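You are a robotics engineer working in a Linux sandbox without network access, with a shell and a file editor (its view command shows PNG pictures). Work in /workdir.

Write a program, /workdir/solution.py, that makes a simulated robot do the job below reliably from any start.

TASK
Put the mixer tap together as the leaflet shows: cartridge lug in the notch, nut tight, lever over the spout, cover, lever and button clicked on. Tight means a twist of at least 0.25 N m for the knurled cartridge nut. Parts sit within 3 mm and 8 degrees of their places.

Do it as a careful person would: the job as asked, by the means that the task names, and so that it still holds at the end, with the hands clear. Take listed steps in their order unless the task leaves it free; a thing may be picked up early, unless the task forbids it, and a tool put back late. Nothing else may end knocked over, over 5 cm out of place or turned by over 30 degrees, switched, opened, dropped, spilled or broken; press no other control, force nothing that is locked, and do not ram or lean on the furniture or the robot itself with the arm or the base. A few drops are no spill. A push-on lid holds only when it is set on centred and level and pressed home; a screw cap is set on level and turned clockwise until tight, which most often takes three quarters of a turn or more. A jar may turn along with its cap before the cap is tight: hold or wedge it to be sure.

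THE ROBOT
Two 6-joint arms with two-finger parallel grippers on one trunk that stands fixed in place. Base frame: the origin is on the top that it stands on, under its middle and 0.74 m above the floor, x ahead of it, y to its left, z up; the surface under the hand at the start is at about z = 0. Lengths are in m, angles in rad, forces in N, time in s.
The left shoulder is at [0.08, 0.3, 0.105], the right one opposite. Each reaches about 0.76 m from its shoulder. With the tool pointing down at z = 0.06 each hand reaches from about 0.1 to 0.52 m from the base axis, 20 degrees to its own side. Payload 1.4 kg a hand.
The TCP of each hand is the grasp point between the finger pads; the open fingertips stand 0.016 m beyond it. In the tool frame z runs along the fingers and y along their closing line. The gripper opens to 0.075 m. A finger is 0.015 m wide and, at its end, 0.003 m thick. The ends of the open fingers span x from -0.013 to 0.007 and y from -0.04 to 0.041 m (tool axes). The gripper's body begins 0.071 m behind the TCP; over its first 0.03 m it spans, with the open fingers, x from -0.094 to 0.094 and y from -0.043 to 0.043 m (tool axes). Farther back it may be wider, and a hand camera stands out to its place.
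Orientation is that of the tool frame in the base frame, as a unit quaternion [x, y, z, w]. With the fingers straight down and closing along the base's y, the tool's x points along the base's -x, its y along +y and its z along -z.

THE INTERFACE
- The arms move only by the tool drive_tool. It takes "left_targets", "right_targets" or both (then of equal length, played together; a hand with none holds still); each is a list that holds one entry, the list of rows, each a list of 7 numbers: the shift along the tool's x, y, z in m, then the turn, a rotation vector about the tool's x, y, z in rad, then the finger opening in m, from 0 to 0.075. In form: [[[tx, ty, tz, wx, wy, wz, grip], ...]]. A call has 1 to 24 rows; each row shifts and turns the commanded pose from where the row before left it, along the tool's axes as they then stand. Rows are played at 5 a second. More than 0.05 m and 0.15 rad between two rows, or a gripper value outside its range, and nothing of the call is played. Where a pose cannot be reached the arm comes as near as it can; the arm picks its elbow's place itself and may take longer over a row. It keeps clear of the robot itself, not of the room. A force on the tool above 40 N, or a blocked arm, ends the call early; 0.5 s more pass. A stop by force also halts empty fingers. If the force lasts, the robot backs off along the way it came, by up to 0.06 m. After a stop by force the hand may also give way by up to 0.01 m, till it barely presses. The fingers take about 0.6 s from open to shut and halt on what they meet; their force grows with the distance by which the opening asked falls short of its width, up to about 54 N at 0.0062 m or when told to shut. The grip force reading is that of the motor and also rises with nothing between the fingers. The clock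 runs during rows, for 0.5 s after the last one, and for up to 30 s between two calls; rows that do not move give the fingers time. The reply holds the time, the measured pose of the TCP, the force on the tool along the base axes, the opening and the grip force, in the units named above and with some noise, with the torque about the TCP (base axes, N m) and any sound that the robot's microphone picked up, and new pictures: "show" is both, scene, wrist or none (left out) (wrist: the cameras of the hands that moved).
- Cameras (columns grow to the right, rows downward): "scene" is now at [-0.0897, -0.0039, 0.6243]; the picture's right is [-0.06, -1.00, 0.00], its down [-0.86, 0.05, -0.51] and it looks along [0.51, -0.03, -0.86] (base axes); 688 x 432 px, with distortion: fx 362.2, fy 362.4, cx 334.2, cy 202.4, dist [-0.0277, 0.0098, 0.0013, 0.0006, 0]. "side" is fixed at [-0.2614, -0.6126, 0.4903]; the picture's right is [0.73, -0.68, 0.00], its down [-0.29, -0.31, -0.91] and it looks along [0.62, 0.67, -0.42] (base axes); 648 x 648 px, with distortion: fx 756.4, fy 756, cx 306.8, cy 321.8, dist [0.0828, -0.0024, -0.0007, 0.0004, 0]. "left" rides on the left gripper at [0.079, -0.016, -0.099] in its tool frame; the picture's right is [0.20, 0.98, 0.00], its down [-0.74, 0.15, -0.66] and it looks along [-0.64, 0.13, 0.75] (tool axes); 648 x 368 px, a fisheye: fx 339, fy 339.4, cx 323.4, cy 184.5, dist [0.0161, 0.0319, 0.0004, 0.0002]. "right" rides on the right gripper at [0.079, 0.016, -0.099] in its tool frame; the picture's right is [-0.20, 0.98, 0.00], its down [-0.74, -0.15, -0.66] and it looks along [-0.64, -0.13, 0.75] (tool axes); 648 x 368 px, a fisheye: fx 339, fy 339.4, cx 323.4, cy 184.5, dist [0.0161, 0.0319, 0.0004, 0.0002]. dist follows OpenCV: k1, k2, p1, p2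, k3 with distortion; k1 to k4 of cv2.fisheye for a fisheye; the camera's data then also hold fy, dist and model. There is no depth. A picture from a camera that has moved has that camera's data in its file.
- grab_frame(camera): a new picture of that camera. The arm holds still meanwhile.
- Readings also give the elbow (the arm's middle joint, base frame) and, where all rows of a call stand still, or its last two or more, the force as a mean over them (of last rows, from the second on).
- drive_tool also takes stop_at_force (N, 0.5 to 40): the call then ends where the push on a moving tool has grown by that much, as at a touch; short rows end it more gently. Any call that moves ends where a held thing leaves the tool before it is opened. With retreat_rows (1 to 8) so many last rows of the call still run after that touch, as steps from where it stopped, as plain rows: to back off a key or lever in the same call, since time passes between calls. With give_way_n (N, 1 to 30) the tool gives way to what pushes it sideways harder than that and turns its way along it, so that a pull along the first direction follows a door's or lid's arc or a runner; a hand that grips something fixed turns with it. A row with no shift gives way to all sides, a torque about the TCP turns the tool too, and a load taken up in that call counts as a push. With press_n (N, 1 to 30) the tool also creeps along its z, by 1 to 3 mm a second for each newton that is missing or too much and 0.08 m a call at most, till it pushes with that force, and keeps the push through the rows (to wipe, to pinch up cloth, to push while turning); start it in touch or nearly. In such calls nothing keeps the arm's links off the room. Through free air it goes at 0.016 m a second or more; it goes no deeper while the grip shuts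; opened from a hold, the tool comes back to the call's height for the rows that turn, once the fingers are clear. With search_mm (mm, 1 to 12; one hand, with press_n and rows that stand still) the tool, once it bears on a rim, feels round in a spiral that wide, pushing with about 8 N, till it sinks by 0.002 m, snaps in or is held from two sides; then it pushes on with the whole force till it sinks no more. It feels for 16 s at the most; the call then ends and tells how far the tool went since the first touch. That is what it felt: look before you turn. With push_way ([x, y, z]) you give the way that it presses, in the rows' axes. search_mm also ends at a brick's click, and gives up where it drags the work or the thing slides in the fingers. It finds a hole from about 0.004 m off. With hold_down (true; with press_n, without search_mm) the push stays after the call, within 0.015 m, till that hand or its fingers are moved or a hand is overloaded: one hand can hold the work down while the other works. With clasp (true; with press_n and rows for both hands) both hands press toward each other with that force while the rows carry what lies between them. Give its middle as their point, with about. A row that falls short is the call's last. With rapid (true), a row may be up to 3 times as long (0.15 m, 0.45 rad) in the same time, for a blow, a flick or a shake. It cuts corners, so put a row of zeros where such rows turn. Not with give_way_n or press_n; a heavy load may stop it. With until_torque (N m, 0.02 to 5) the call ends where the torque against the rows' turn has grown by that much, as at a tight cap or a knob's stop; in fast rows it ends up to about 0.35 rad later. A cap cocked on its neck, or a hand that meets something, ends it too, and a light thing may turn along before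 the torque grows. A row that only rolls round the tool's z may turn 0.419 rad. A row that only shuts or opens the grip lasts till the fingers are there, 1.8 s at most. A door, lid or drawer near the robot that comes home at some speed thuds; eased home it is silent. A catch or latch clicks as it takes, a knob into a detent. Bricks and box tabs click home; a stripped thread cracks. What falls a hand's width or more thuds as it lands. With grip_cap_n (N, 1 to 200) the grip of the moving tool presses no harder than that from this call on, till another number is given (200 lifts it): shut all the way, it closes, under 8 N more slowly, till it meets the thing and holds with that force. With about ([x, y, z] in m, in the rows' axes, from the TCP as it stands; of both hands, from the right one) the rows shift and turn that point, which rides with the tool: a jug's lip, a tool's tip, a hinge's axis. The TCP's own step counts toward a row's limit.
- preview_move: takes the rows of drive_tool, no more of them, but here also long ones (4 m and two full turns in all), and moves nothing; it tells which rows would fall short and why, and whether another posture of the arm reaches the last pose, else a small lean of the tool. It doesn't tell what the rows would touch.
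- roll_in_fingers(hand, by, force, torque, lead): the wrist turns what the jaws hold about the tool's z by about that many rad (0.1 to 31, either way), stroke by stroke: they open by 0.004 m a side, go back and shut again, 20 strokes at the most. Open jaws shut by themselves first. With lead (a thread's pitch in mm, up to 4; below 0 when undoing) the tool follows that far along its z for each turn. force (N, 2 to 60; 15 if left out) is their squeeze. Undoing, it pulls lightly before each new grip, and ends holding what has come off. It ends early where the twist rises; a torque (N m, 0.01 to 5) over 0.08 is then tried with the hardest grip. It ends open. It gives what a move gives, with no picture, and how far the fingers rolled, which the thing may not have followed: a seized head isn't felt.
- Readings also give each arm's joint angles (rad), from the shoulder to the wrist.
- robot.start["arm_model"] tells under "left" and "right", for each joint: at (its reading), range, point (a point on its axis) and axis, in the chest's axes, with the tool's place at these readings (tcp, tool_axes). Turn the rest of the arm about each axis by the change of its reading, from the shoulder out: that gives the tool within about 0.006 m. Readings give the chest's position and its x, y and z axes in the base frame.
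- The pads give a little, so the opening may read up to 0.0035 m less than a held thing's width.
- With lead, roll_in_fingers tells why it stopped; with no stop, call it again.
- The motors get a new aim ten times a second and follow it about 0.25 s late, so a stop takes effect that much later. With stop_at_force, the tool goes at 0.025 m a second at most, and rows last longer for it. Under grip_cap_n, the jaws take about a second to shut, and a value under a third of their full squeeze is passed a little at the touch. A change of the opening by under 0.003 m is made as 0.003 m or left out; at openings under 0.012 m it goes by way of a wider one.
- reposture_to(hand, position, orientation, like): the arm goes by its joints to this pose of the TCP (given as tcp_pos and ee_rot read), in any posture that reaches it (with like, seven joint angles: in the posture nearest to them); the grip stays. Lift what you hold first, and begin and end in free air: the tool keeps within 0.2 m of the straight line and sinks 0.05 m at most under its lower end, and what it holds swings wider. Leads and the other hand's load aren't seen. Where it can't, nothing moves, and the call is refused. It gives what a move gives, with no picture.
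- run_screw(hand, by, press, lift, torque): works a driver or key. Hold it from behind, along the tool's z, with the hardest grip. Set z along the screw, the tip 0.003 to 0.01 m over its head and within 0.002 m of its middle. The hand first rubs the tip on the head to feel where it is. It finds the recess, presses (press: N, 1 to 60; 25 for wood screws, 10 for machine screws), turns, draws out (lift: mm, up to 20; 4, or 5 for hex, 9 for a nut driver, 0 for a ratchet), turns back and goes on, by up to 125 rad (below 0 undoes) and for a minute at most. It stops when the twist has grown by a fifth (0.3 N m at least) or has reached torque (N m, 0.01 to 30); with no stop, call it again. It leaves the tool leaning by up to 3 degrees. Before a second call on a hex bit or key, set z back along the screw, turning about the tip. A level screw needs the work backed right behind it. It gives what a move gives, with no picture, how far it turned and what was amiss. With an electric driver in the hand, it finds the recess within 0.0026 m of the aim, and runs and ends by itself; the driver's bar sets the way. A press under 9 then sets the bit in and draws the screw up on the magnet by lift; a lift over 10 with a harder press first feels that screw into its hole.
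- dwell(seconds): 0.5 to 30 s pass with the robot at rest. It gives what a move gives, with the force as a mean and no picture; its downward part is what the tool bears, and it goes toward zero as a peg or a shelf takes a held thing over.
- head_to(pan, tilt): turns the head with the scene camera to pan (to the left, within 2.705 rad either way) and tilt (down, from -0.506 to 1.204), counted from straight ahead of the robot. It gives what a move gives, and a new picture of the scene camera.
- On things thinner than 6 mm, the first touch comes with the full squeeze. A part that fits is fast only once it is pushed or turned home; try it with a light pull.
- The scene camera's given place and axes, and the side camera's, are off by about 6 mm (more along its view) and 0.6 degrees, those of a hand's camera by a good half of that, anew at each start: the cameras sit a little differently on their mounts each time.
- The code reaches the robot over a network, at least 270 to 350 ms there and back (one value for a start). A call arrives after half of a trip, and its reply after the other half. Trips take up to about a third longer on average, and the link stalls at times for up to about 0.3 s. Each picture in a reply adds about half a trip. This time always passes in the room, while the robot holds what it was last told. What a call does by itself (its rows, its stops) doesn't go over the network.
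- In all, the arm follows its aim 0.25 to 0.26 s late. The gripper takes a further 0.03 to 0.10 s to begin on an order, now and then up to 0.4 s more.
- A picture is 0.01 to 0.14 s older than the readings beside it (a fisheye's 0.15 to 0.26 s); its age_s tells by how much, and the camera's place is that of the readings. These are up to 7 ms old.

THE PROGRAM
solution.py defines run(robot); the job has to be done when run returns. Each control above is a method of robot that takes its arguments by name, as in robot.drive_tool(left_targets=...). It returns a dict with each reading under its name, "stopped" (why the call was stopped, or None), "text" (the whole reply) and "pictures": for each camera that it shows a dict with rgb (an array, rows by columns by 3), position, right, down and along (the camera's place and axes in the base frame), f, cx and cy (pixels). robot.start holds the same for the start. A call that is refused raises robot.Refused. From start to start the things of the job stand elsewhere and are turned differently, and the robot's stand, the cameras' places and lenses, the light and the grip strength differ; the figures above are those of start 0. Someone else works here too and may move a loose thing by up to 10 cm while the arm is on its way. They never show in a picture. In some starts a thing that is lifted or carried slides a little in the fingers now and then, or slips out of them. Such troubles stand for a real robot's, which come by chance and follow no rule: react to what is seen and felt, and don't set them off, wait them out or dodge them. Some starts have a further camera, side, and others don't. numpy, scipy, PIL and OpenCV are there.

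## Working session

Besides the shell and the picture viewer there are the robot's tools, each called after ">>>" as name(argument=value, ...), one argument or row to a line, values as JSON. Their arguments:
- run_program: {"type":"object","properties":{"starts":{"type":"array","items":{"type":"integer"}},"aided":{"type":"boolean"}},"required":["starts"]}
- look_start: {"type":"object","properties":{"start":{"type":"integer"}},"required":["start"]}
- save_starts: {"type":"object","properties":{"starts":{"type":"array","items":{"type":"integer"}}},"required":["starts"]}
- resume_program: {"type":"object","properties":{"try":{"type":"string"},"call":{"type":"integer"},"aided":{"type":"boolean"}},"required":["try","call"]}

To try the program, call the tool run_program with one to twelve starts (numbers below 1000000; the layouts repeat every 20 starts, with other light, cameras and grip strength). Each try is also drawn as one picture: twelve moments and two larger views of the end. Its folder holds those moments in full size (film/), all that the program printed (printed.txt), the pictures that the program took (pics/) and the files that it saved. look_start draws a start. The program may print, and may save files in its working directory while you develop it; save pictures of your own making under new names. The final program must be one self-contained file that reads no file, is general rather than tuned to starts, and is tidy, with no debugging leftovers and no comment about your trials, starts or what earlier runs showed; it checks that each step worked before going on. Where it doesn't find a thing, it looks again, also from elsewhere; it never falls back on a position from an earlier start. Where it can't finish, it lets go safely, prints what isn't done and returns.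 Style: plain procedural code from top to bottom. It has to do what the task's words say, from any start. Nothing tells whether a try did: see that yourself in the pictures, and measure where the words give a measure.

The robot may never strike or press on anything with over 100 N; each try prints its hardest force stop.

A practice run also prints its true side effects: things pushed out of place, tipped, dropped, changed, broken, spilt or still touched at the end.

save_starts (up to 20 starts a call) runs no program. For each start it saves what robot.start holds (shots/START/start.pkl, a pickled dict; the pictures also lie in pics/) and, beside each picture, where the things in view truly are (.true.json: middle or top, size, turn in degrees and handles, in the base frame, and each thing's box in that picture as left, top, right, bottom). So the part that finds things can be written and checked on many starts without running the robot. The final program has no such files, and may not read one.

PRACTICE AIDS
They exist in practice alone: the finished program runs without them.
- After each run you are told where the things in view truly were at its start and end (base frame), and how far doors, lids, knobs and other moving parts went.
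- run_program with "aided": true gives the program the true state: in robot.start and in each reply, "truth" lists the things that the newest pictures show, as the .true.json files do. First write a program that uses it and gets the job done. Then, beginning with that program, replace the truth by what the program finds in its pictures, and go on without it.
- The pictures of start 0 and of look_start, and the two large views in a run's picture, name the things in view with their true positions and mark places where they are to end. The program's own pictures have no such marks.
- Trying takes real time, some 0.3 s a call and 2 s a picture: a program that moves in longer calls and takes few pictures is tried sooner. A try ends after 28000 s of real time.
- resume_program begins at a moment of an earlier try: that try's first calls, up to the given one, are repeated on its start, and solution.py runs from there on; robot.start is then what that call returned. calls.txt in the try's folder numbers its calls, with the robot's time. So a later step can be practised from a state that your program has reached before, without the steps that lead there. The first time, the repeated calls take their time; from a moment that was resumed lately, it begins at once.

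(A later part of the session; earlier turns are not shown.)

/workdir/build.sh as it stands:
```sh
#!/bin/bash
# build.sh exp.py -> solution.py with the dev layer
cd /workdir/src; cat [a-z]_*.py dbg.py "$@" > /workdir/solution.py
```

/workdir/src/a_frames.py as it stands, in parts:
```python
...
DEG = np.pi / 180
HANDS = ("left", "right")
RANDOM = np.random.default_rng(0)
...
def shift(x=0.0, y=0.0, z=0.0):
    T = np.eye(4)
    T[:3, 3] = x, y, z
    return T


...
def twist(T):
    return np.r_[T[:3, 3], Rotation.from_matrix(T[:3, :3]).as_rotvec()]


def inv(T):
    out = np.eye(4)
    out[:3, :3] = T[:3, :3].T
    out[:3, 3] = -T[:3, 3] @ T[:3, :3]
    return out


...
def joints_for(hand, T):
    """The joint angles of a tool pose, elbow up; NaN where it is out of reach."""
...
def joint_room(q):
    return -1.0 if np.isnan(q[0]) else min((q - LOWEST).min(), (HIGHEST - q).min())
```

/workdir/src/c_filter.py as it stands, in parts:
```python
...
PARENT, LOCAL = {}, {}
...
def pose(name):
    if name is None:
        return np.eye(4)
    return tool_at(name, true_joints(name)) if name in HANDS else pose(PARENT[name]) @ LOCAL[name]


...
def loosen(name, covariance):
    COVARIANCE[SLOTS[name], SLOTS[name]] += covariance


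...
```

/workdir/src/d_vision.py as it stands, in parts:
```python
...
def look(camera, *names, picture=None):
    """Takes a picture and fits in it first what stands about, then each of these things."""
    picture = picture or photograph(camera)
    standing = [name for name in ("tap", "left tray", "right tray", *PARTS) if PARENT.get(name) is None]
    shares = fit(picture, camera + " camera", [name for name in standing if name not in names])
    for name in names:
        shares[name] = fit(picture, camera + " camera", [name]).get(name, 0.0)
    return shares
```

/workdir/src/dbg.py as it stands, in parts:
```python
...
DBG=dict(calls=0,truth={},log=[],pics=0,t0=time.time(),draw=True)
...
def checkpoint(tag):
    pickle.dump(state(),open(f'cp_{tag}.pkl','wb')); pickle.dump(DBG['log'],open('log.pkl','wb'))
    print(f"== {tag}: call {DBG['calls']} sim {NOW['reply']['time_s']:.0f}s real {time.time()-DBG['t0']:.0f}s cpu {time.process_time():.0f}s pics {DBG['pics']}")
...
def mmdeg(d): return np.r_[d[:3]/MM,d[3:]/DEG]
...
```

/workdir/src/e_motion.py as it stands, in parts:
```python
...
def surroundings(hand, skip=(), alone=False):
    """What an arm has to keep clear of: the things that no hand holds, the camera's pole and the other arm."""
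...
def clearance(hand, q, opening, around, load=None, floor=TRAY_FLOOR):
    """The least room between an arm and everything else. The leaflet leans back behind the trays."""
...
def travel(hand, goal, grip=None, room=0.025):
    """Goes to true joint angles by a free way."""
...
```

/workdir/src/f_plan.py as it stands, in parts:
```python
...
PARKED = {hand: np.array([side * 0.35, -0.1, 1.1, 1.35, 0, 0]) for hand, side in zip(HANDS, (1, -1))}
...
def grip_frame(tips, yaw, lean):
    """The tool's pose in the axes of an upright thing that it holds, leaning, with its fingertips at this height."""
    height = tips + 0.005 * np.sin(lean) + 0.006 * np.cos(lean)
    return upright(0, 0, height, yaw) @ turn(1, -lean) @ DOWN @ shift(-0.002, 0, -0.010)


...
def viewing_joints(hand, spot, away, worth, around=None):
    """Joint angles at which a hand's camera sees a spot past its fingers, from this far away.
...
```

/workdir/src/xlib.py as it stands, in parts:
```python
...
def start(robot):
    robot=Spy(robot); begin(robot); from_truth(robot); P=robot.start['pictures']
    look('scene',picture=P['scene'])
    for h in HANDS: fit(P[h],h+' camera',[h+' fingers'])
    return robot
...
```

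View /workdir/pics/m.png

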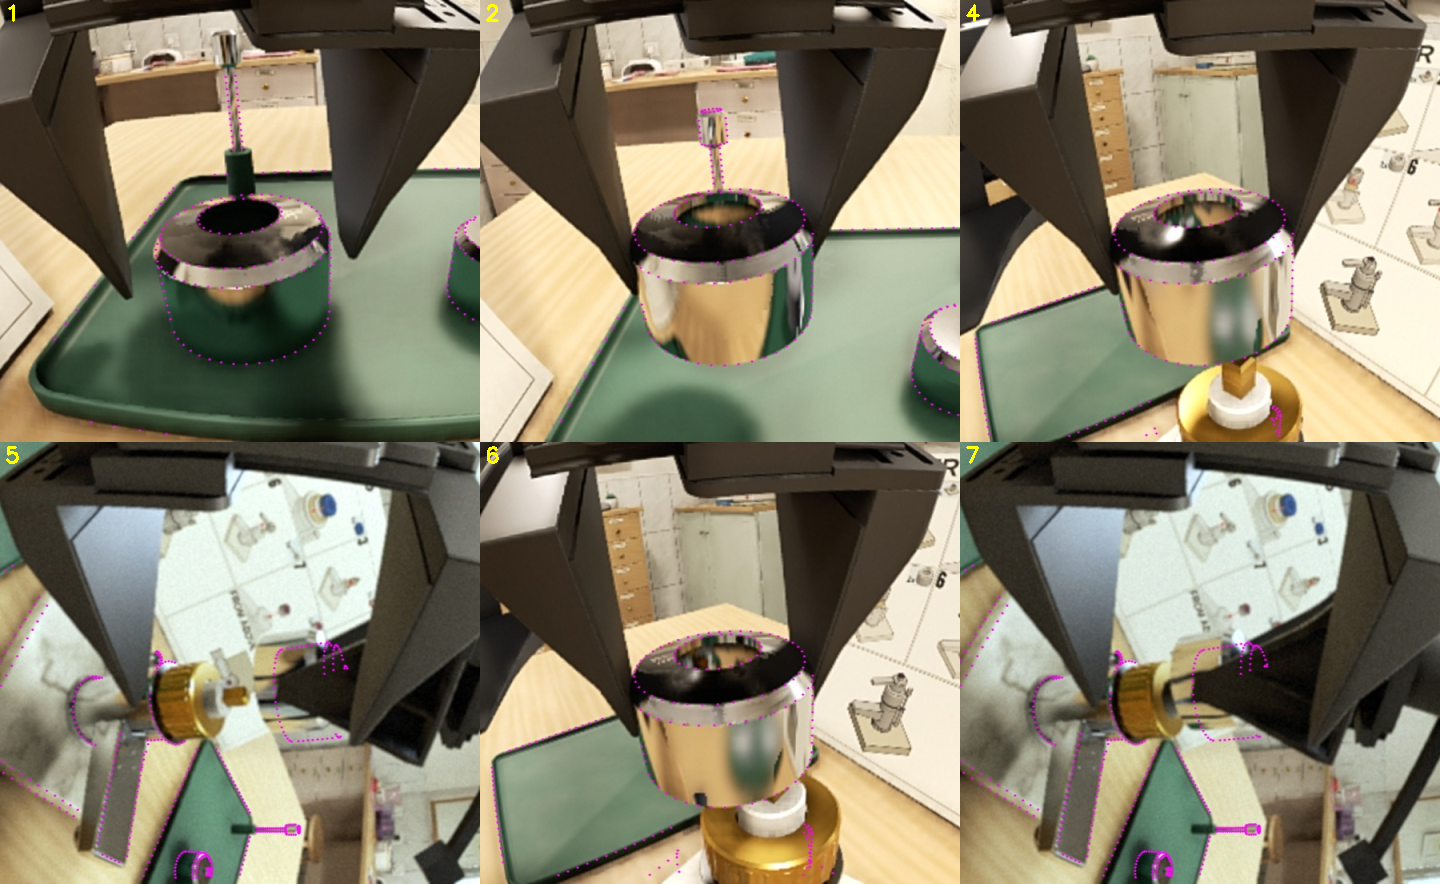

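```bash
cd /workdir/src && python3 - <<'EOF'
s=open('d_vision.py').read()
s=s.replace("if PARENT.get(name) is None]","if PARENT.get(name) not in HANDS]")
open('d_vision.py','w').write(s)
EOF
cat > x8.py <<'EOF'
def run(robot):
    start(robot); DBG['verbose']=0
    for hand in HANDS:
        travel(HANDS[hand=='left'],PARKED[HANDS[hand=='left']]); seen=[]
        for k in range(22):
            spot=(LOCAL[hand+' tray'][:3,3],LOCAL['tap'][:3,3]+[0,0,0.07])[k%2 if k>1 else 0]
            if k<10: q=viewing_joints(hand,spot,0.26,lambda way,q:0.5*way[2]+min([np.linalg.norm(q-s) for s in seen]+[1.5]))
            else:
                around=surroundings(hand)
                for t in range(300):
                    q=joints_for(hand,shift(*spot)@grip_frame(RANDOM.uniform(0.045,0.1) if k%2==0 else RANDOM.uniform(0.06,0.11),RANDOM.uniform(-2.2,2.2),RANDOM.uniform(10,45)*DEG))
                    if joint_room(q)>0.1 and clearance(hand,q,0.075,around)>0.025: break
                else: continue
            seen.append(q)
            try: travel(hand,q,0.075,0.035)
            except Trouble as e: print(e); continue
            loosen(hand,np.eye(6)*(1.0*DEG)**2); a=pose(hand); out=look(hand,hand+' fingers'); print(k,mmdeg(twist(inv(a)@pose(hand))).round(1),' '.join(f'{s:.2f}' for s in out.values()))
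    checkpoint('end')
EOF
../build.sh xlib.py x8.py
```

```text
(no output)
```

>>> run_program(
  starts=[2,5,8,12,27,36],
  aided=true,
)

```text
start 2: the program crashed; ended at 1 s after 1 calls; force stops 0; side effects: none; picture: runs/016_start2/film.png
truly, at the start (base frame, m): tap body middle [0.286, -0.004, 0.056], turned -74.0 degrees; seal plate middle [0.235, 0.185, 0.011], turned -90.0 degrees; tap cartridge middle [0.31, 0.253, 0.034], turned -180.0 degrees; waste rod middle [0.41, -0.305, 0.053], turned -90.0 degrees; knurled cartridge nut middle [0.4, 0.19, 0.017], turned -90.0 degrees; dome cover middle [0.395, -0.22, 0.024], turned -90.0 degrees; tap lever middle [0.267, -0.225, 0.021], turned -90.0 degrees; lever button middle [0.26, -0.305, 0.011], turned -90.0 degrees; green lever tray middle [0.32, -0.26, 0.02], turned -90.0 degrees; green cartridge tray middle [0.32, 0.22, 0.006], turned -90.0 degrees; mixer tap leaflet middle [0.572, -0.006, 0.133], turned -90.0 degrees; blue bulb tray middle [0.52, -0.524, -0.184], turned -90.0 degrees
truly, at the end (base frame, m): tap body middle [0.286, -0.004, 0.056], turned -74.0 degrees; seal plate middle [0.235, 0.185, 0.011], turned -90.0 degrees; tap cartridge middle [0.31, 0.253, 0.034], turned -180.0 degrees; waste rod middle [0.41, -0.305, 0.053], turned -90.0 degrees; knurled cartridge nut middle [0.4, 0.19, 0.017], turned -90.0 degrees; dome cover middle [0.395, -0.22, 0.024], turned -90.0 degrees; tap lever middle [0.267, -0.225, 0.021], turned -90.0 degrees; lever button middle [0.26, -0.305, 0.011], turned -90.0 degrees; green lever tray middle [0.32, -0.26, 0.02], turned -90.0 degrees; green cartridge tray middle [0.32, 0.22, 0.006], turned -90.0 degrees; mixer tap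 leaflet middle [0.572, -0.006, 0.133], turned -90.0 degrees; blue bulb tray middle [0.52, -0.524, -0.184], turned -90.0 degrees
  pic 0 c0 scene: tap 0.78|left tr 0.85|right t 0.85|seal 0.82|cartrid 0.76|nut 0.82|cover 0.80|lever 0.80|button 0.73|rod 0.79
Traceback (most recent call last):
  File "solution.py", line 1021, in run
    travel(HANDS[hand=='left'],PARKED[HANDS[hand=='left']]); seen=[]
    ~~~~~~^^^^^^^^^^^^^^^^^^^^^^^^^^^^^^^^^^^^^^^^^^^^^^^^^
  File "solution.py", line 760, in travel
    return follow(hand, path, grip)
  File "solution.py", line 745, in follow
    return play(hand, [*(aims + lead), aims[-1] + lead[-1], aims[-1]], grip, **options)
  File "solution.py", line 711, in play
    reply = robot.drive_tool(**{hand + "_targets": [rows[first:first + 24]]}, **options)
  File "solution.py", line 905, in f
    r=getattr(s.r,n)(**k); DBG['calls']+=1; s.note(r)
Refused: 0.0751 is not a number from 0 to 0.075

start 5: the program ran to its end; ended at 272 s after 101 calls; force stops 0; side effects: none; picture: runs/016_start5/film.png
truly, at the start (base frame, m): tap body middle [0.376, -0.026, 0.056], turned 59.0 degrees; seal plate middle [0.285, 0.185, 0.011], turned -90.0 degrees; tap cartridge middle [0.36, 0.253, 0.034], turned -180.0 degrees; waste rod middle [0.46, -0.305, 0.053], turned -90.0 degrees; knurled cartridge nut middle [0.45, 0.19, 0.017], turned -90.0 degrees; dome cover middle [0.445, -0.22, 0.024], turned -90.0 degrees; tap lever middle [0.317, -0.225, 0.021], turned -90.0 degrees; lever button middle [0.31, -0.305, 0.011], turned -90.0 degrees; green lever tray middle [0.37, -0.26, 0.02], turned -90.0 degrees; green cartridge tray middle [0.37, 0.22, 0.006], turned -90.0 degrees; mixer tap leaflet middle [0.617, -0.02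, 0.133], turned -90.0 degrees
truly, at the end (base frame, m): tap body middle [0.376, -0.026, 0.056], turned 59.0 degrees; seal plate middle [0.285, 0.185, 0.011], turned -90.0 degrees; tap cartridge middle [0.36, 0.253, 0.034], turned -180.0 degrees; waste rod middle [0.46, -0.305, 0.053], turned -90.0 degrees; knurled cartridge nut middle [0.45, 0.19, 0.017], turned -90.0 degrees; dome cover middle [0.445, -0.22, 0.024], turned -90.0 degrees; tap lever middle [0.317, -0.225, 0.021], turned -90.0 degrees; lever button middle [0.31, -0.305, 0.011], turned -90.0 degrees; mixer tap leaflet middle [0.617, -0.02, 0.133], turned -90.0 degrees; green cartridge tray middle [0.37, 0.22, 0.006], turned -90.0 degrees; green lever tray middle [0.37, -0.26, 0.02], turned -90.0 degrees
 0.79 0.80 0.78 0.82 0.00 0.77
7 [ 2.5 -6.6  0.1  1.  -0.   0.7] 0.71 0.79 0.81 0.59 0.69 0.59 0.74 0.72
8 [ 0.8 -1.3  2.1 -0.2 -0.1 -0.2] 0.39 0.84 0.63 0.81 0.77 0.80 0.71 0.77
9 [-1.2  4.8  1.6 -0.1 -0.2  1.2] 0.68 0.80 0.82 0.79
10 [ 1.9 -2.4  0.  -0.1  0.2  0.1] 0.77 0.79 0.76 0.81 0.69
11 [ 2.6  0.6 -0.7 -0.1  0.9 -0.4] 0.78 0.83 0.77 0.76 0.72 0.75 0.82
12 [ 1.3 -1.5 -1.3  0.2 -0.  -0. ] 0.84 0.79 0.83 0.84
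13 [ 1.5  1.3  0.3 -0.4  0.6 -0.2] 0.75 0.85 0.77 0.74 0.78 0.77 0.71
14 [ 1.6 -1.6 -1.4  0.4  0.2  0. ] 0.83 0.76 0.79 0.82
15 [ 2.7  2.5  1.7 -0.5  0.3  0.4] 0.79 0.66 0.77 0.75 0.79 0.79 0.73
16 [ 0.9 -2.  -1.4  0.2 -0.  -0.1] 0.84 0.77 0.82 0.84
17 [ 2.8  0.3 -1.6 -0.1  0.8 -0.2] 0.74 0.83 0.75 0.74 0.67 0.77 0.81
18 [-2.2 -0.8  0.4 -0.  -0.3 -0.1] 0.61 0.82 0.79 0.79 0.71 0.83 0.79 0.79
19 [ 2.4 -0.  -0.  -0.3  0.8  0.2] 0.75 0.83 0.78 0.79 0.73 0.77 0.74
20 [-1.2 -0.1  0.   0.  -0.3 -0.2] 0.60 0.82 0.84 0.81 0.66 0.82 0.66 0.74
21 [ 2.1  0.9 -0.2 -0.2  0.7 -0.2] 0.77 0.83 0.78 0.76 0.71 0.75 0.81
0 [-0.7 -4.6  1.5 -0.3 -1.4 -2.6] 0.77 0.78 0.73 0.75
1 [-3.7 -1.7 -1.   1.2  0.3 -0.9] 0.60 0.80 0.72 0.71 0.67 0.76
2 [-0.7 -0.9 -3.8  0.1 -0.  -0.8] 0.53 0.82 0.79 0.63 0.74 0.76 0.64
3 [ 2.1  1.4  2.9 -0.3 -1.  -0.4] 0.73 0.83 0.78 0.69 0.79
4 [ 1.4  2.1 -0.4  0.  -0.3  0.1] 0.52 0.81 0.73 0.63 0.81 0.73
5 [ 1.9 -0.4 -0.9  0.3 -0.7 -0.9] 0.69 0.75 0.81 0.81
6 [-0.4 -3.8 -0.6 -0.4 -1.1 -1. ] 0.77 0.82 0.76 0.66 0.77 0.65 0.79
7 [-2.6  0.8  0.6  0.2  0.6 -0.6] 0.71 0.75 0.81 0.76 0.79 0.65
8 [ 0.3  0.1 -2.1 -0.1  0.4 -0. ] 0.84 0.79 0.73 0.77 0.79 0.76
9 [ 3.7  0.7  1.8  0.6 -0.8 -0.8] 0.68 0.84 0.75 0.68 0.71
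10 [ 1.5  0.6 -2.1 -0.3 -0.5 -0.1] 0.75 0.73 0.71 0.79 0.76 0.82
11 [ 0.3  0.7  2.4  0.7  0.1 -0.2] 0.71 0.79 0.74 0.74 0.82 0.78 0.74
12 [ 2.  -2.2 -1.4  0.8 -0.3 -0.4] 0.66 0.77 0.80 0.61 0.76 0.68 0.71 0.82
13 [-0.9 -0.1  1.4  0.5  0.1 -0.1] 0.72 0.85 0.78 0.76 0.82 0.82
14 [ 0.2  0.2 -0.8  0.4 -0.6 -0.3] 0.55 0.84 0.84 0.71 0.60 0.73 0.71 0.71 0.81
15 [-0.   0.3  0.2  0.7  0.3 -0.3] 0.75 0.84 0.73 0.83 0.81
16 [ 1.8  0.5 -0.9 -0.3  0.6  0.1] 0.84 0.78 0.72 0.73 0.82
17 [ 2.4  2.3  0.5  0.4 -0.2 -0.3] 0.77 0.84 0.76 0.74 0.78 0.79 0.81
18 [ 0.1  0.2 -1.3 -0.1 -0.2  0. ] 0.71 0.81 0.76 0.73 0.77 0.81
19 [ 0.1 -1.9  1.3  0.5  0.2  0.1] 0.75 0.85 0.79 0.72 0.83 0.82
20 [ 2.3  0.3 -1.8 -0.3  0.3 -0.1] 0.84 0.78 0.79 0.71 0.72
21 [-0.9 -1.1  1.6  0.6 -0.  -0. ] 0.70 0.83 0.79 0.77 0.83 0.82
== end: call 101 sim 272s real 286s cpu 19s pics 45

start 8: the program ran to its end; ended at 276 s after 101 calls; force stops 0; side effects: none; picture: runs/016_start8/film.png
truly, at the start (base frame, m): tap body middle [0.249, 0.041, 0.056], turned -98.0 degrees; seal plate middle [0.185, 0.235, 0.011], turned -90.0 degrees; tap cartridge middle [0.26, 0.303, 0.034], turned -180.0 degrees; waste rod middle [0.36, -0.255, 0.053], turned -90.0 degrees; knurled cartridge nut middle [0.35, 0.24, 0.017], turned -90.0 degrees; dome cover middle [0.345, -0.17, 0.024], turned -90.0 degrees; tap lever middle [0.217, -0.175, 0.021], turned -90.0 degrees; lever button middle [0.21, -0.255, 0.011], turned -90.0 degrees; green cartridge tray middle [0.27, 0.27, 0.006], turned -90.0 degrees; green lever tray middle [0.27, -0.21, 0.02], turned -90.0 degrees; mixer tap leaflet middle [0.517, 0.03, 0.133], turned -90.0 degrees; blue sleeve tray middle [0.47, 0.534, -0.189], turned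 -90.0 degrees; fluted sleeve middle [0.382, 0.579, -0.177], turned -90.0 degrees; fluted sleeve middle [0.47, 0.579, -0.177], turned -90.0 degrees; fluted sleeve middle [0.558, 0.579, -0.177], turned -90.0 degrees
truly, at the end (base frame, m): tap body middle [0.249, 0.041, 0.056], turned -98.0 degrees; seal plate middle [0.185, 0.235, 0.011], turned -90.0 degrees; tap cartridge middle [0.207, 0.312, 0.034], turned -175.0 degrees; waste rod middle [0.36, -0.255, 0.053], turned -90.0 degrees; knurled cartridge nut middle [0.35, 0.24, 0.017], turned -90.0 degrees; dome cover middle [0.345, -0.17, 0.024], turned -90.0 degrees; tap lever middle [0.217, -0.175, 0.021], turned -90.0 degrees; lever button middle [0.21, -0.255, 0.011], turned -90.0 degrees; mixer tap leaflet middle [0.517, 0.03, 0.133], turned -90.0 degrees; green cartridge tray middle [0.27, 0.27, 0.006], turned -90.0 degrees; green lever tray middle [0.27, -0.21, 0.02], turned -90.0 degrees
.2] 0.70 0.79 0.83 0.81 0.05 0.75 0.78 0.47 0.73 0.60 0.77
10 [ 0.3 -0.  -1.4 -0.4 -0.4  0.1] 0.69 0.83 0.83 0.81 0.03 0.83 0.71 0.62 0.75 0.80
11 [ 3.  -0.  -0.8 -0.3  0.8  0.2] 0.72 0.84 0.75 0.80 0.58 0.73 0.80
12 [-1.1 -1.  -0.5  0.4 -0.7  0.1] 0.66 0.80 0.02 0.81 0.80 0.83
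13 [ 3.8  0.5 -0.4 -0.4  0.9  0.1] 0.70 0.81 0.70 0.78 0.61 0.74 0.83
14 [-0.7  0.3 -0.2  0.  -0.8  0.1] 0.63 0.82 0.83 0.08 0.81 0.00 0.75
15 [ 1.   0.5  1.3 -0.5 -0.2  0.2] 0.70 0.84 0.83 0.12 0.82 0.77 0.73 0.83
16 [ 0.2 -0.3 -1.  -0.1 -0.5  0.1] 0.67 0.83 0.67 0.03 0.83 0.74 0.72 0.78 0.83
17 [ 2.8 -0.3  0.9 -0.3  0.4  0.6] 0.69 0.84 0.79 0.77 0.73 0.78 0.76 0.78
18 [ 0.6  2.1 -2.  -0.3  0.1  0.2] 0.65 0.83 0.75 0.81 0.02 0.82 0.64 0.78
19 [ 2.1 -0.3  0.9 -0.4 -0.2  0.3] 0.71 0.83 0.82 0.80 0.14 0.80 0.78 0.83
20 [ 0.5  0.4 -1.2 -0.1 -0.5 -0.2] 0.66 0.83 0.70 0.03 0.83 0.76 0.75 0.81 0.82
21 [ 2.7  0.  -0.5 -0.3  0.7 -0. ] 0.75 0.83 0.77 0.74 0.72 0.81
0 [-11.4   2.3  -2.3   4.2   0.1   4.7] 0.68 0.74 0.77 0.64 0.60
1 [-4.8 -7.8  0.6  0.1 -3.2  0.1] 0.71 0.72 0.77 0.74 0.74 0.59 0.74
2 [-2.7  0.6 -6.4 -1.3 -0.1  0.3] 0.83 0.77 0.73 0.56 0.70
3 [10.2  5.8 12.2  0.4 -1.3  0.2] 0.67 0.80 0.84 0.80 0.71 0.78 0.82
4 [  5.6   0.6 -10.3   2.1   0.3  -1. ] 0.64 0.83 0.79 0.78 0.66 0.73 0.74 0.74 0.66 0.81
5 [-10.8  19.8   4.5   0.7   0.3   0.1] 0.67 0.80 0.03 0.83 0.71
6 [ 3.8  8.8 -6.8  0.1 -0.6  0.3] 0.55 0.78 0.76 0.68 0.71 0.78 0.81
7 [-1.3 -8.1 -7.   0.4  1.1 -1.6] 0.66 0.85 0.81 0.75 0.09 0.82 0.74 0.73 0.74
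8 [ -1.2   8.9 -19.3  -0.3   2.6  -2.4] 0.67 0.70 0.73 0.69 0.76 0.77 0.76 0.74 0.80
9 [ 8.9  5.5 -5.2 -1.   0.4 -0.9] 0.60 0.77 0.82 0.80
10 [ 1.   1.9 -0.6 -1.4  1.1  1.3] 0.83 0.78 0.75 0.74 0.80
11 [ 8.5 10.   6.7  0.5 -0.2  0.4] 0.71 0.79 0.75 0.12 0.80 0.79 0.61 0.81
12 [ 2.7  0.3 -6.6 -1.4  0.2  0.7] 0.84 0.78 0.78 0.73 0.76
13 [ 1.4  7.   9.7  0.3 -0.2  0.5] 0.68 0.78 0.78 0.14 0.80 0.69 0.78
14 [ 2.   1.  -6.9 -0.9 -0.2  0.5] 0.84 0.72 0.60 0.80 0.68 0.80
15 [ 1.2  6.5  8.4  0.3 -0.2  0.4] 0.70 0.78 0.77 0.15 0.81 0.71 0.81
16 [-0.5 -2.2 -3.3  1.8 -0.8 -0.3] 0.63 0.81 0.78 0.76 0.74 0.69 0.73 0.81
17 [ 3.6  8.4  8.7  0.2 -0.   0.4] 0.69 0.82 0.79 0.12 0.78 0.78 0.82
18 [ 1.5  1.1 -7.1 -0.6 -0.1  0.3] 0.84 0.74 0.61 0.78 0.64 0.80
19 [-0.1 -2.5  3.1  1.1 -0.4 -0.5] 0.74 0.78 0.82 0.13 0.82 0.83
20 [ 4.8 -1.  -4.5 -0.1  0.8  0.9] 0.82 0.74 0.80 0.64 0.80
21 [-1.4  2.6  5.8  0.7 -0.4 -0.5] 0.72 0.78 0.82 0.09 0.82 0.83
== end: call 101 sim 276s real 302s cpu 23s pics 45

start 12: the program crashed; ended at 1 s after 1 calls; force stops 0; side effects: none; picture: runs/016_start12/film.png
truly, at the start (base frame, m): tap body middle [0.287, -0.015, 0.056], turned 166.0 degrees; seal plate middle [0.185, 0.185, 0.011], turned -90.0 degrees; tap cartridge middle [0.26, 0.253, 0.034], turned -180.0 degrees; waste rod middle [0.36, -0.305, 0.053], turned -90.0 degrees; knurled cartridge nut middle [0.35, 0.19, 0.017], turned -90.0 degrees; dome cover middle [0.345, -0.22, 0.024], turned -90.0 degrees; tap lever middle [0.217, -0.225, 0.021], turned -90.0 degrees; lever button middle [0.21, -0.305, 0.011], turned -90.0 degrees; green lever tray middle [0.27, -0.26, 0.02], turned -90.0 degrees; green cartridge tray middle [0.27, 0.22, 0.006], turned -90.0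 degrees; mixer tap leaflet middle [0.517, -0.02, 0.133], turned -90.0 degrees; globe bulb middle [0.382, -0.564, -0.15], turned -90.0 degrees; globe bulb middle [0.47, -0.564, -0.15], turned -90.0 degrees; blue bulb tray middle [0.47, -0.524, -0.184], turned -90.0 degrees; globe bulb middle [0.558, -0.564, -0.15], turned -90.0 degrees
truly, at the end (base frame, m): tap body middle [0.287, -0.015, 0.056], turned 166.0 degrees; seal plate middle [0.185, 0.185, 0.011], turned -90.0 degrees; tap cartridge middle [0.26, 0.253, 0.034], turned -180.0 degrees; waste rod middle [0.36, -0.305, 0.053], turned -90.0 degrees; knurled cartridge nut middle [0.35, 0.19, 0.017], turned -90.0 degrees; dome cover middle [0.345, -0.22, 0.024], turned -90.0 degrees; tap lever middle [0.217, -0.225, 0.021], turned -90.0 degrees; lever button middle [0.21, -0.305, 0.011], turned -90.0 degrees; green lever tray middle [0.27, -0.26, 0.02], turned -90.0 degrees; green cartridge tray middle [0.27, 0.22, 0.006], turned -90.0 degrees; mixer tap leaflet middle [0.517, -0.02, 0.133], turned -90.0 degrees; globe bulb middle [0.382, -0.564, -0.15], turned -90.0 degrees; globe bulb middle [0.47, -0.564, -0.15], turned -90.0 degrees; blue bulb tray middle [0.47, -0.524, -0.184], turned -90.0 degrees; globe bulb middle [0.558, -0.564, -0.15], turned -90.0 degrees
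  pic 0 c0 scene: tap 0.78|left tr 0.83|right t 0.85|seal 0.78|cartrid 0.74|nut 0.84|cover 0.78|lever 0.79|button 0.74|rod 0.79
Traceback (most recent call last):
  File "solution.py", line 1021, in run
    travel(HANDS[hand=='left'],PARKED[HANDS[hand=='left']]); seen=[]
    ~~~~~~^^^^^^^^^^^^^^^^^^^^^^^^^^^^^^^^^^^^^^^^^^^^^^^^^
  File "solution.py", line 760, in travel
    return follow(hand, path, grip)
  File "solution.py", line 745, in follow
    return play(hand, [*(aims + lead), aims[-1] + lead[-1], aims[-1]], grip, **options)
  File "solution.py", line 711, in play
    reply = robot.drive_tool(**{hand + "_targets": [rows[first:first + 24]]}, **options)
  File "solution.py", line 905, in f
    r=getattr(s.r,n)(**k); DBG['calls']+=1; s.note(r)
Refused: 0.0751 is not a number from 0 to 0.075

start 27: the program ran to its end; ended at 267 s after 99 calls; force stops 0; side effects: none; picture: runs/016_start27/film.png
truly, at the start (base frame, m): tap body middle [0.408, -0.129, 0.056], turned -180.0 degrees; seal plate middle [0.285, 0.085, 0.011], turned -90.0 degrees; tap cartridge middle [0.36, 0.153, 0.034], turned -180.0 degrees; waste rod middle [0.46, -0.405, 0.053], turned -90.0 degrees; knurled cartridge nut middle [0.45, 0.09, 0.017], turned -90.0 degrees; dome cover middle [0.445, -0.32, 0.024], turned -90.0 degrees; tap lever middle [0.317, -0.325, 0.021], turned -90.0 degrees; lever button middle [0.31, -0.405, 0.011], turned -90.0 degrees; green lever tray middle [0.37, -0.36, 0.02], turned -90.0 degrees; green cartridge tray middle [0.37, 0.12, 0.006], turned -90.0 degrees; mixer tap leaflet middle [0.62, -0.128, 0.133], turned -89.0 degrees
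truly, at the end (base frame, m): tap body middle [0.373, -0.057, 0.056], turned 180.0 degrees; seal plate middle [0.285, 0.085, 0.011], turned -90.0 degrees; tap cartridge middle [0.36, 0.153, 0.034], turned -180.0 degrees; waste rod middle [0.46, -0.405, 0.053], turned -90.0 degrees; knurled cartridge nut middle [0.45, 0.09, 0.017], turned -90.0 degrees; dome cover middle [0.445, -0.32, 0.024], turned -90.0 degrees; tap lever middle [0.317, -0.325, 0.021], turned -90.0 degrees; lever button middle [0.31, -0.405, 0.011], turned -90.0 degrees; mixer tap leaflet middle [0.62, -0.128, 0.133], turned -89.0 degrees; green lever tray middle [0.37, -0.36, 0.02], turned -90.0 degrees; green cartridge tray middle [0.37, 0.12, 0.006], turned -90.0 degrees
9 0.78 0.58
8 [ 6.1 -2.6  5.7  0.5 -0.1  0.2] 0.40 0.74 0.69 0.78 0.79 0.59 0.68 0.63 0.64
9 [ 5.1  5.1 -2.9 -0.3  0.5  0.4] 0.31 0.24 0.75 0.48 0.78 0.76 0.69
10 [-1.  -1.8  2.9  0.6  0.8 -0.2] 0.31 0.75 0.67 0.73 0.79 0.68 0.67 0.74
11 [ 3.2  0.2 -3.8  0.3  0.7 -0.3] 0.33 0.84 0.76 0.62 0.71 0.76 0.68
12 [-1.3 -0.4 -1.2  0.2  0.6 -0.2] 0.27 0.81 0.72 0.81 0.74 0.82 0.63 0.50 0.72 0.82
13 [ 3.   0.1 -3.9  0.2  0.7 -0.1] 0.47 0.85 0.77 0.74 0.74 0.68
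14 [ 1.7 -1.6  3.5  0.5  0.2  0. ] 0.30 0.72 0.70 0.66 0.82 0.50 0.71 0.67 0.49 0.75
15 [ 0.5  1.7 -2.4  0.1  0.3  0.1] 0.34 0.84 0.76 0.80 0.65
16 [-0.7 -3.  -2.1  0.5 -0.1 -0.2] 0.84 0.77 0.83 0.84
17 [ 2.   1.4 -1.8  0.1  0.5 -0. ] 0.32 0.84 0.77 0.78 0.64
18 [-0.9 -1.3  1.4  0.6  0.5 -0.2] 0.45 0.72 0.65 0.80 0.67 0.80 0.56 0.84
19 [ 0.7  0.6 -2.7  0.2  0.3 -0.2] 0.75 0.67
20 [-0.7  0.4 -1.9 -0.   0.4 -0.1] 0.28 0.82 0.66 0.82 0.70 0.80 0.61 0.64 0.77 0.81
21 [ 1.9  0.7 -0.8  0.2  0.4  0.1] 0.45 0.84 0.74 0.75 0.66
0 [-9.3 -6.  -6.1 -3.3 -3.2 -4.8] 0.49 0.74 0.77 0.78 0.67 0.83
1 [-9.5  5.4  4.3  3.8 -1.6  0.1] 0.48 0.77 0.83 0.81 0.75 0.65 0.56 0.78
2 [ -1.3  -4.1 -16.4   1.8  -0.6   0.6] 0.11 0.71 0.78 0.73 0.80 0.54 0.65
3 [15.5  3.  -4.1 -1.8  0.  -0.2] 0.22 0.85 0.80 0.76 0.74 0.66
4 [ 11.5  -8.  -10.2   2.   -0.9  -1.8] 0.25 0.48 0.54 0.78 0.77 0.46 0.75 0.71 0.74 0.64
5 [27.3 -0.9 25.4 -2.3  5.9  1.8] 0.55 0.00 0.77
6 [ -8.2  11.8 -10.3  -1.2  -2.9  -1.4] 0.21 0.73 0.70 0.71 0.83 0.59 0.76
7 [-3.3  6.5 -1.5 -1.  -0.9 -1.8] 0.31 0.15 0.69 0.68
8 [ -3.  -14.4  -1.8   0.2  -0.9  -1.6] 0.05 0.63 0.73 0.70 0.81 0.49 0.74
9 [-3.5 21.4  8.6 -0.  -1.6 -0.2] 0.14 0.76 0.77 0.82 0.79 0.66 0.78 0.75 0.56 0.78
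10 [ 0.9  2.4  4.6 -1.2  0.9 -0.3] 0.82 0.73 0.73 0.74 0.82
11 [15.7 12.7 -0.  -0.6 -0.4  0.2] 0.24 0.86 0.77 0.76 0.76 0.74
12 [-2.4 -0.2  1.3 -0.7 -0.4  0.3] 0.84 0.74 0.75 0.78 0.78
13 [-8.9 -3.4 13.4  0.4 -0.2 -1.5] 0.29 0.74 0.83 0.53 0.83 0.77
14 [-2.6 -2.9 -6.9  0.5 -1.1 -0.8] 0.25 0.63 0.76 0.80 0.64 0.73
15 [-0.5 13.2  9.6  0.3 -0.6 -0.2] 0.11 0.73 0.78 0.78 0.66 0.75 0.75
16 [ 3.8  1.8 -2.5 -0.8  0.5  0.1] 0.84 0.78 0.65 0.76 0.79 0.76
17 [-7.4  3.5  6.6  0.4 -0.6 -0.9] 0.32 0.80 0.80 0.78 0.66
18 [-0.1 -0.2 -0.  -0.6 -0.1 -0.1] 0.83 0.81 0.75 0.74
19 [10.8  8.2  6.1 -0.1 -0.   0.3] 0.17 0.85 0.75 0.76 0.75 0.75
20 [ 0.3 -5.1 -6.5  0.8 -0.6 -0.9] 0.22 0.13 0.60 0.49 0.78 0.63 0.62
21 [-8.6  4.1 11.   0.3 -0.1 -0.8] 0.19 0.78 0.83 0.78 0.80 0.80
== end: call 99 sim 266s real 292s cpu 24s pics 45

start 36: the program ran to its end; ended at 293 s after 107 calls; force stops 0; side effects: none; picture: runs/016_start36/film.png
truly, at the start (base frame, m): tap body middle [0.26, -0.147, 0.056], turned -80.0 degrees; seal plate middle [0.185, 0.085, 0.011], turned -90.0 degrees; tap cartridge middle [0.26, 0.153, 0.034], turned -180.0 degrees; waste rod middle [0.36, -0.405, 0.053], turned -90.0 degrees; knurled cartridge nut middle [0.35, 0.09, 0.017], turned -90.0 degrees; dome cover middle [0.345, -0.32, 0.024], turned -90.0 degrees; tap lever middle [0.217, -0.325, 0.021], turned -90.0 degrees; lever button middle [0.21, -0.405, 0.011], turned -90.0 degrees; green lever tray middle [0.27, -0.36, 0.02], turned -90.0 degrees; mixer tap leaflet middle [0.517, -0.12, 0.133], turned -90.0 degrees; green cartridge tray middle [0.27, 0.12, 0.006], turned -90.0 degrees
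truly, at the end (base frame, m): tap body middle [0.26, -0.147, 0.056], turned -80.0 degrees; seal plate middle [0.185, 0.085, 0.011], turned -90.0 degrees; tap cartridge middle [0.26, 0.153, 0.034], turned -180.0 degrees; waste rod middle [0.36, -0.405, 0.053], turned -90.0 degrees; knurled cartridge nut middle [0.35, 0.09, 0.017], turned -90.0 degrees; dome cover middle [0.345, -0.32, 0.024], turned -90.0 degrees; tap lever middle [0.217, -0.325, 0.021], turned -90.0 degrees; lever button middle [0.21, -0.405, 0.011], turned -90.0 degrees; mixer tap leaflet middle [0.517, -0.12, 0.133], turned -90.0 degrees; green lever tray middle [0.27, -0.36, 0.02], turned -90.0 degrees; green cartridge tray middle [0.27, 0.12, 0.006], turned -90.0 degrees
0.74 0.79 0.75
8 [-2.7  0.1  3.2  0.9  0.  -0.1] 0.65 0.79 0.82 0.79 0.82 0.66 0.69 0.52 0.68
9 [-1.9  5.3  0.5 -0.7 -0.   0.6] 0.71 0.83 0.82 0.71
10 [ 3.2 -2.9  3.7  0.6  0.3  0.1] 0.64 0.72 0.83 0.80 0.74 0.68
11 [ 1.4 -5.5 -4.1  0.6  1.4 -0.3] 0.75 0.84 0.76 0.76 0.71 0.65 0.82
12 [-1.3 -0.8  0.9  0.2  0.4 -0.1] 0.70 0.83 0.80 0.82 0.72 0.82 0.76 0.64 0.81
13 [ 2.8 -0.3 -3.7 -0.   0.3  0.7] 0.71 0.79 0.80 0.74 0.79 0.68
14 [-1.  -0.7  1.3  0.1  0.4 -0. ] 0.72 0.84 0.83 0.82 0.67 0.79 0.78
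15 [ 2.4 -0.8 -4.3 -0.3  0.4  0.3] 0.72 0.85 0.78 0.71 0.76 0.71
16 [-1.2 -1.   1.   0.7  0.6 -0.3] 0.67 0.82 0.80 0.79 0.75 0.82 0.70 0.67 0.80
17 [ 2.1 -2.2 -4.7 -0.2  0.8  0.2] 0.73 0.83 0.77 0.76 0.75 0.75 0.81
18 [-0.6 -1.   0.9 -0.   0.1  0.1] 0.64 0.82 0.82 0.73 0.83 0.68 0.82
19 [ 2.5 -1.5 -2.9  0.1  0.8  0.3] 0.66 0.81 0.77 0.75 0.72 0.76 0.67
20 [-1.1 -0.1  0.7 -0.2  0.   0.1] 0.65 0.83 0.83 0.81 0.62 0.83 0.72
21 [ 2.9 -0.9 -2.5  0.2  0.6  0.3] 0.68 0.81 0.76 0.75 0.72 0.79 0.67
0 [-1.9 -0.2 -1.2  1.1  0.  -1. ] 0.78 0.71 0.70 0.73 0.75 0.49
1 [-2.3  1.1 -0.5 -0.1  0.2 -1. ] 0.60 0.74 0.70 0.68 0.72 0.75 0.70
2 [-0.8  0.2 -0.   0.  -1.  -0.1] 0.65 0.76 0.80 0.74 0.76 0.73
3 [ 2.7 -0.1  0.3  0.2 -0.9 -0.6] 0.72 0.84 0.75 0.66 0.76 0.69
4 [ 1.9 -1.5 -1.5  0.  -0.8 -0.2] 0.60 0.84 0.68 0.73 0.66 0.74 0.70 0.79
5 [-2.6 -0.1 -2.7  0.3  0.1 -0.3] 0.70 0.84 0.80 0.68 0.79 0.59
6 [-4.  -1.2 -0.  -0.4 -0.7 -0.8] 0.78 0.79 0.71 0.40 0.73
7 [ 0.3 -0.  -0.  -0.  -0.8 -0.4] 0.71 0.83 0.84 0.74 0.63 0.62 0.75 0.76
8 [ 1.2  0.  -1.6 -0.8 -0.2 -0. ] 0.84 0.71 0.70 0.79 0.70 0.75
9 [-3.5 -1.   0.1 -0.   0.2  0. ] 0.70 0.83 0.80 0.79 0.82 0.57 0.59
10 [ 0.3  0.3 -0.7 -0.5  0.2 -0.1] 0.84 0.80 0.68 0.72 0.74
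11 [ 0.5  0.2 -0.7  0.6 -0.2 -0.1] 0.66 0.82 0.77 0.72 0.81 0.71 0.75
12 [ 0.2  0.2 -0.9 -0.6 -0.2 -0.1] 0.84 0.77 0.77 0.66 0.74
13 [ 2.1  1.5 -0.2  0.3 -0.4 -0. ] 0.69 0.82 0.75 0.70 0.73 0.78 0.68
14 [ 0.5  0.  -1.4 -0.5 -0.2  0. ] 0.84 0.71 0.79 0.64 0.69
15 [ 1.  -1.1 -1.8  0.6 -0.1 -0.3] 0.72 0.84 0.79 0.78 0.80 0.82
16 [ 0.7 -0.6 -1.1  0.3 -0.5 -0.3] 0.61 0.63 0.83 0.67 0.71 0.60 0.76 0.76
17 [-0.1  1.  -0.1  0.4 -0.2 -0.2] 0.68 0.85 0.81 0.77 0.75 0.82 0.71 0.75
18 [ 1.   0.3 -0.2 -0.   0.3  0.3] 0.84 0.73 0.58 0.72 0.72 0.84
19 [ 1.7 -1.2 -1.7  0.4  0.2 -0.2] 0.74 0.85 0.80 0.70 0.83 0.75
20 [ 0.4  0.2 -1.9  0.1 -0.6 -0.1] 0.66 0.83 0.72 0.58 0.69
21 [ 0.7  1.9  0.8  0.2 -0.4 -0. ] 0.71 0.85 0.68 0.71 0.72 0.77
== end: call 107 sim 292s real 319s cpu 22s pics 45
```

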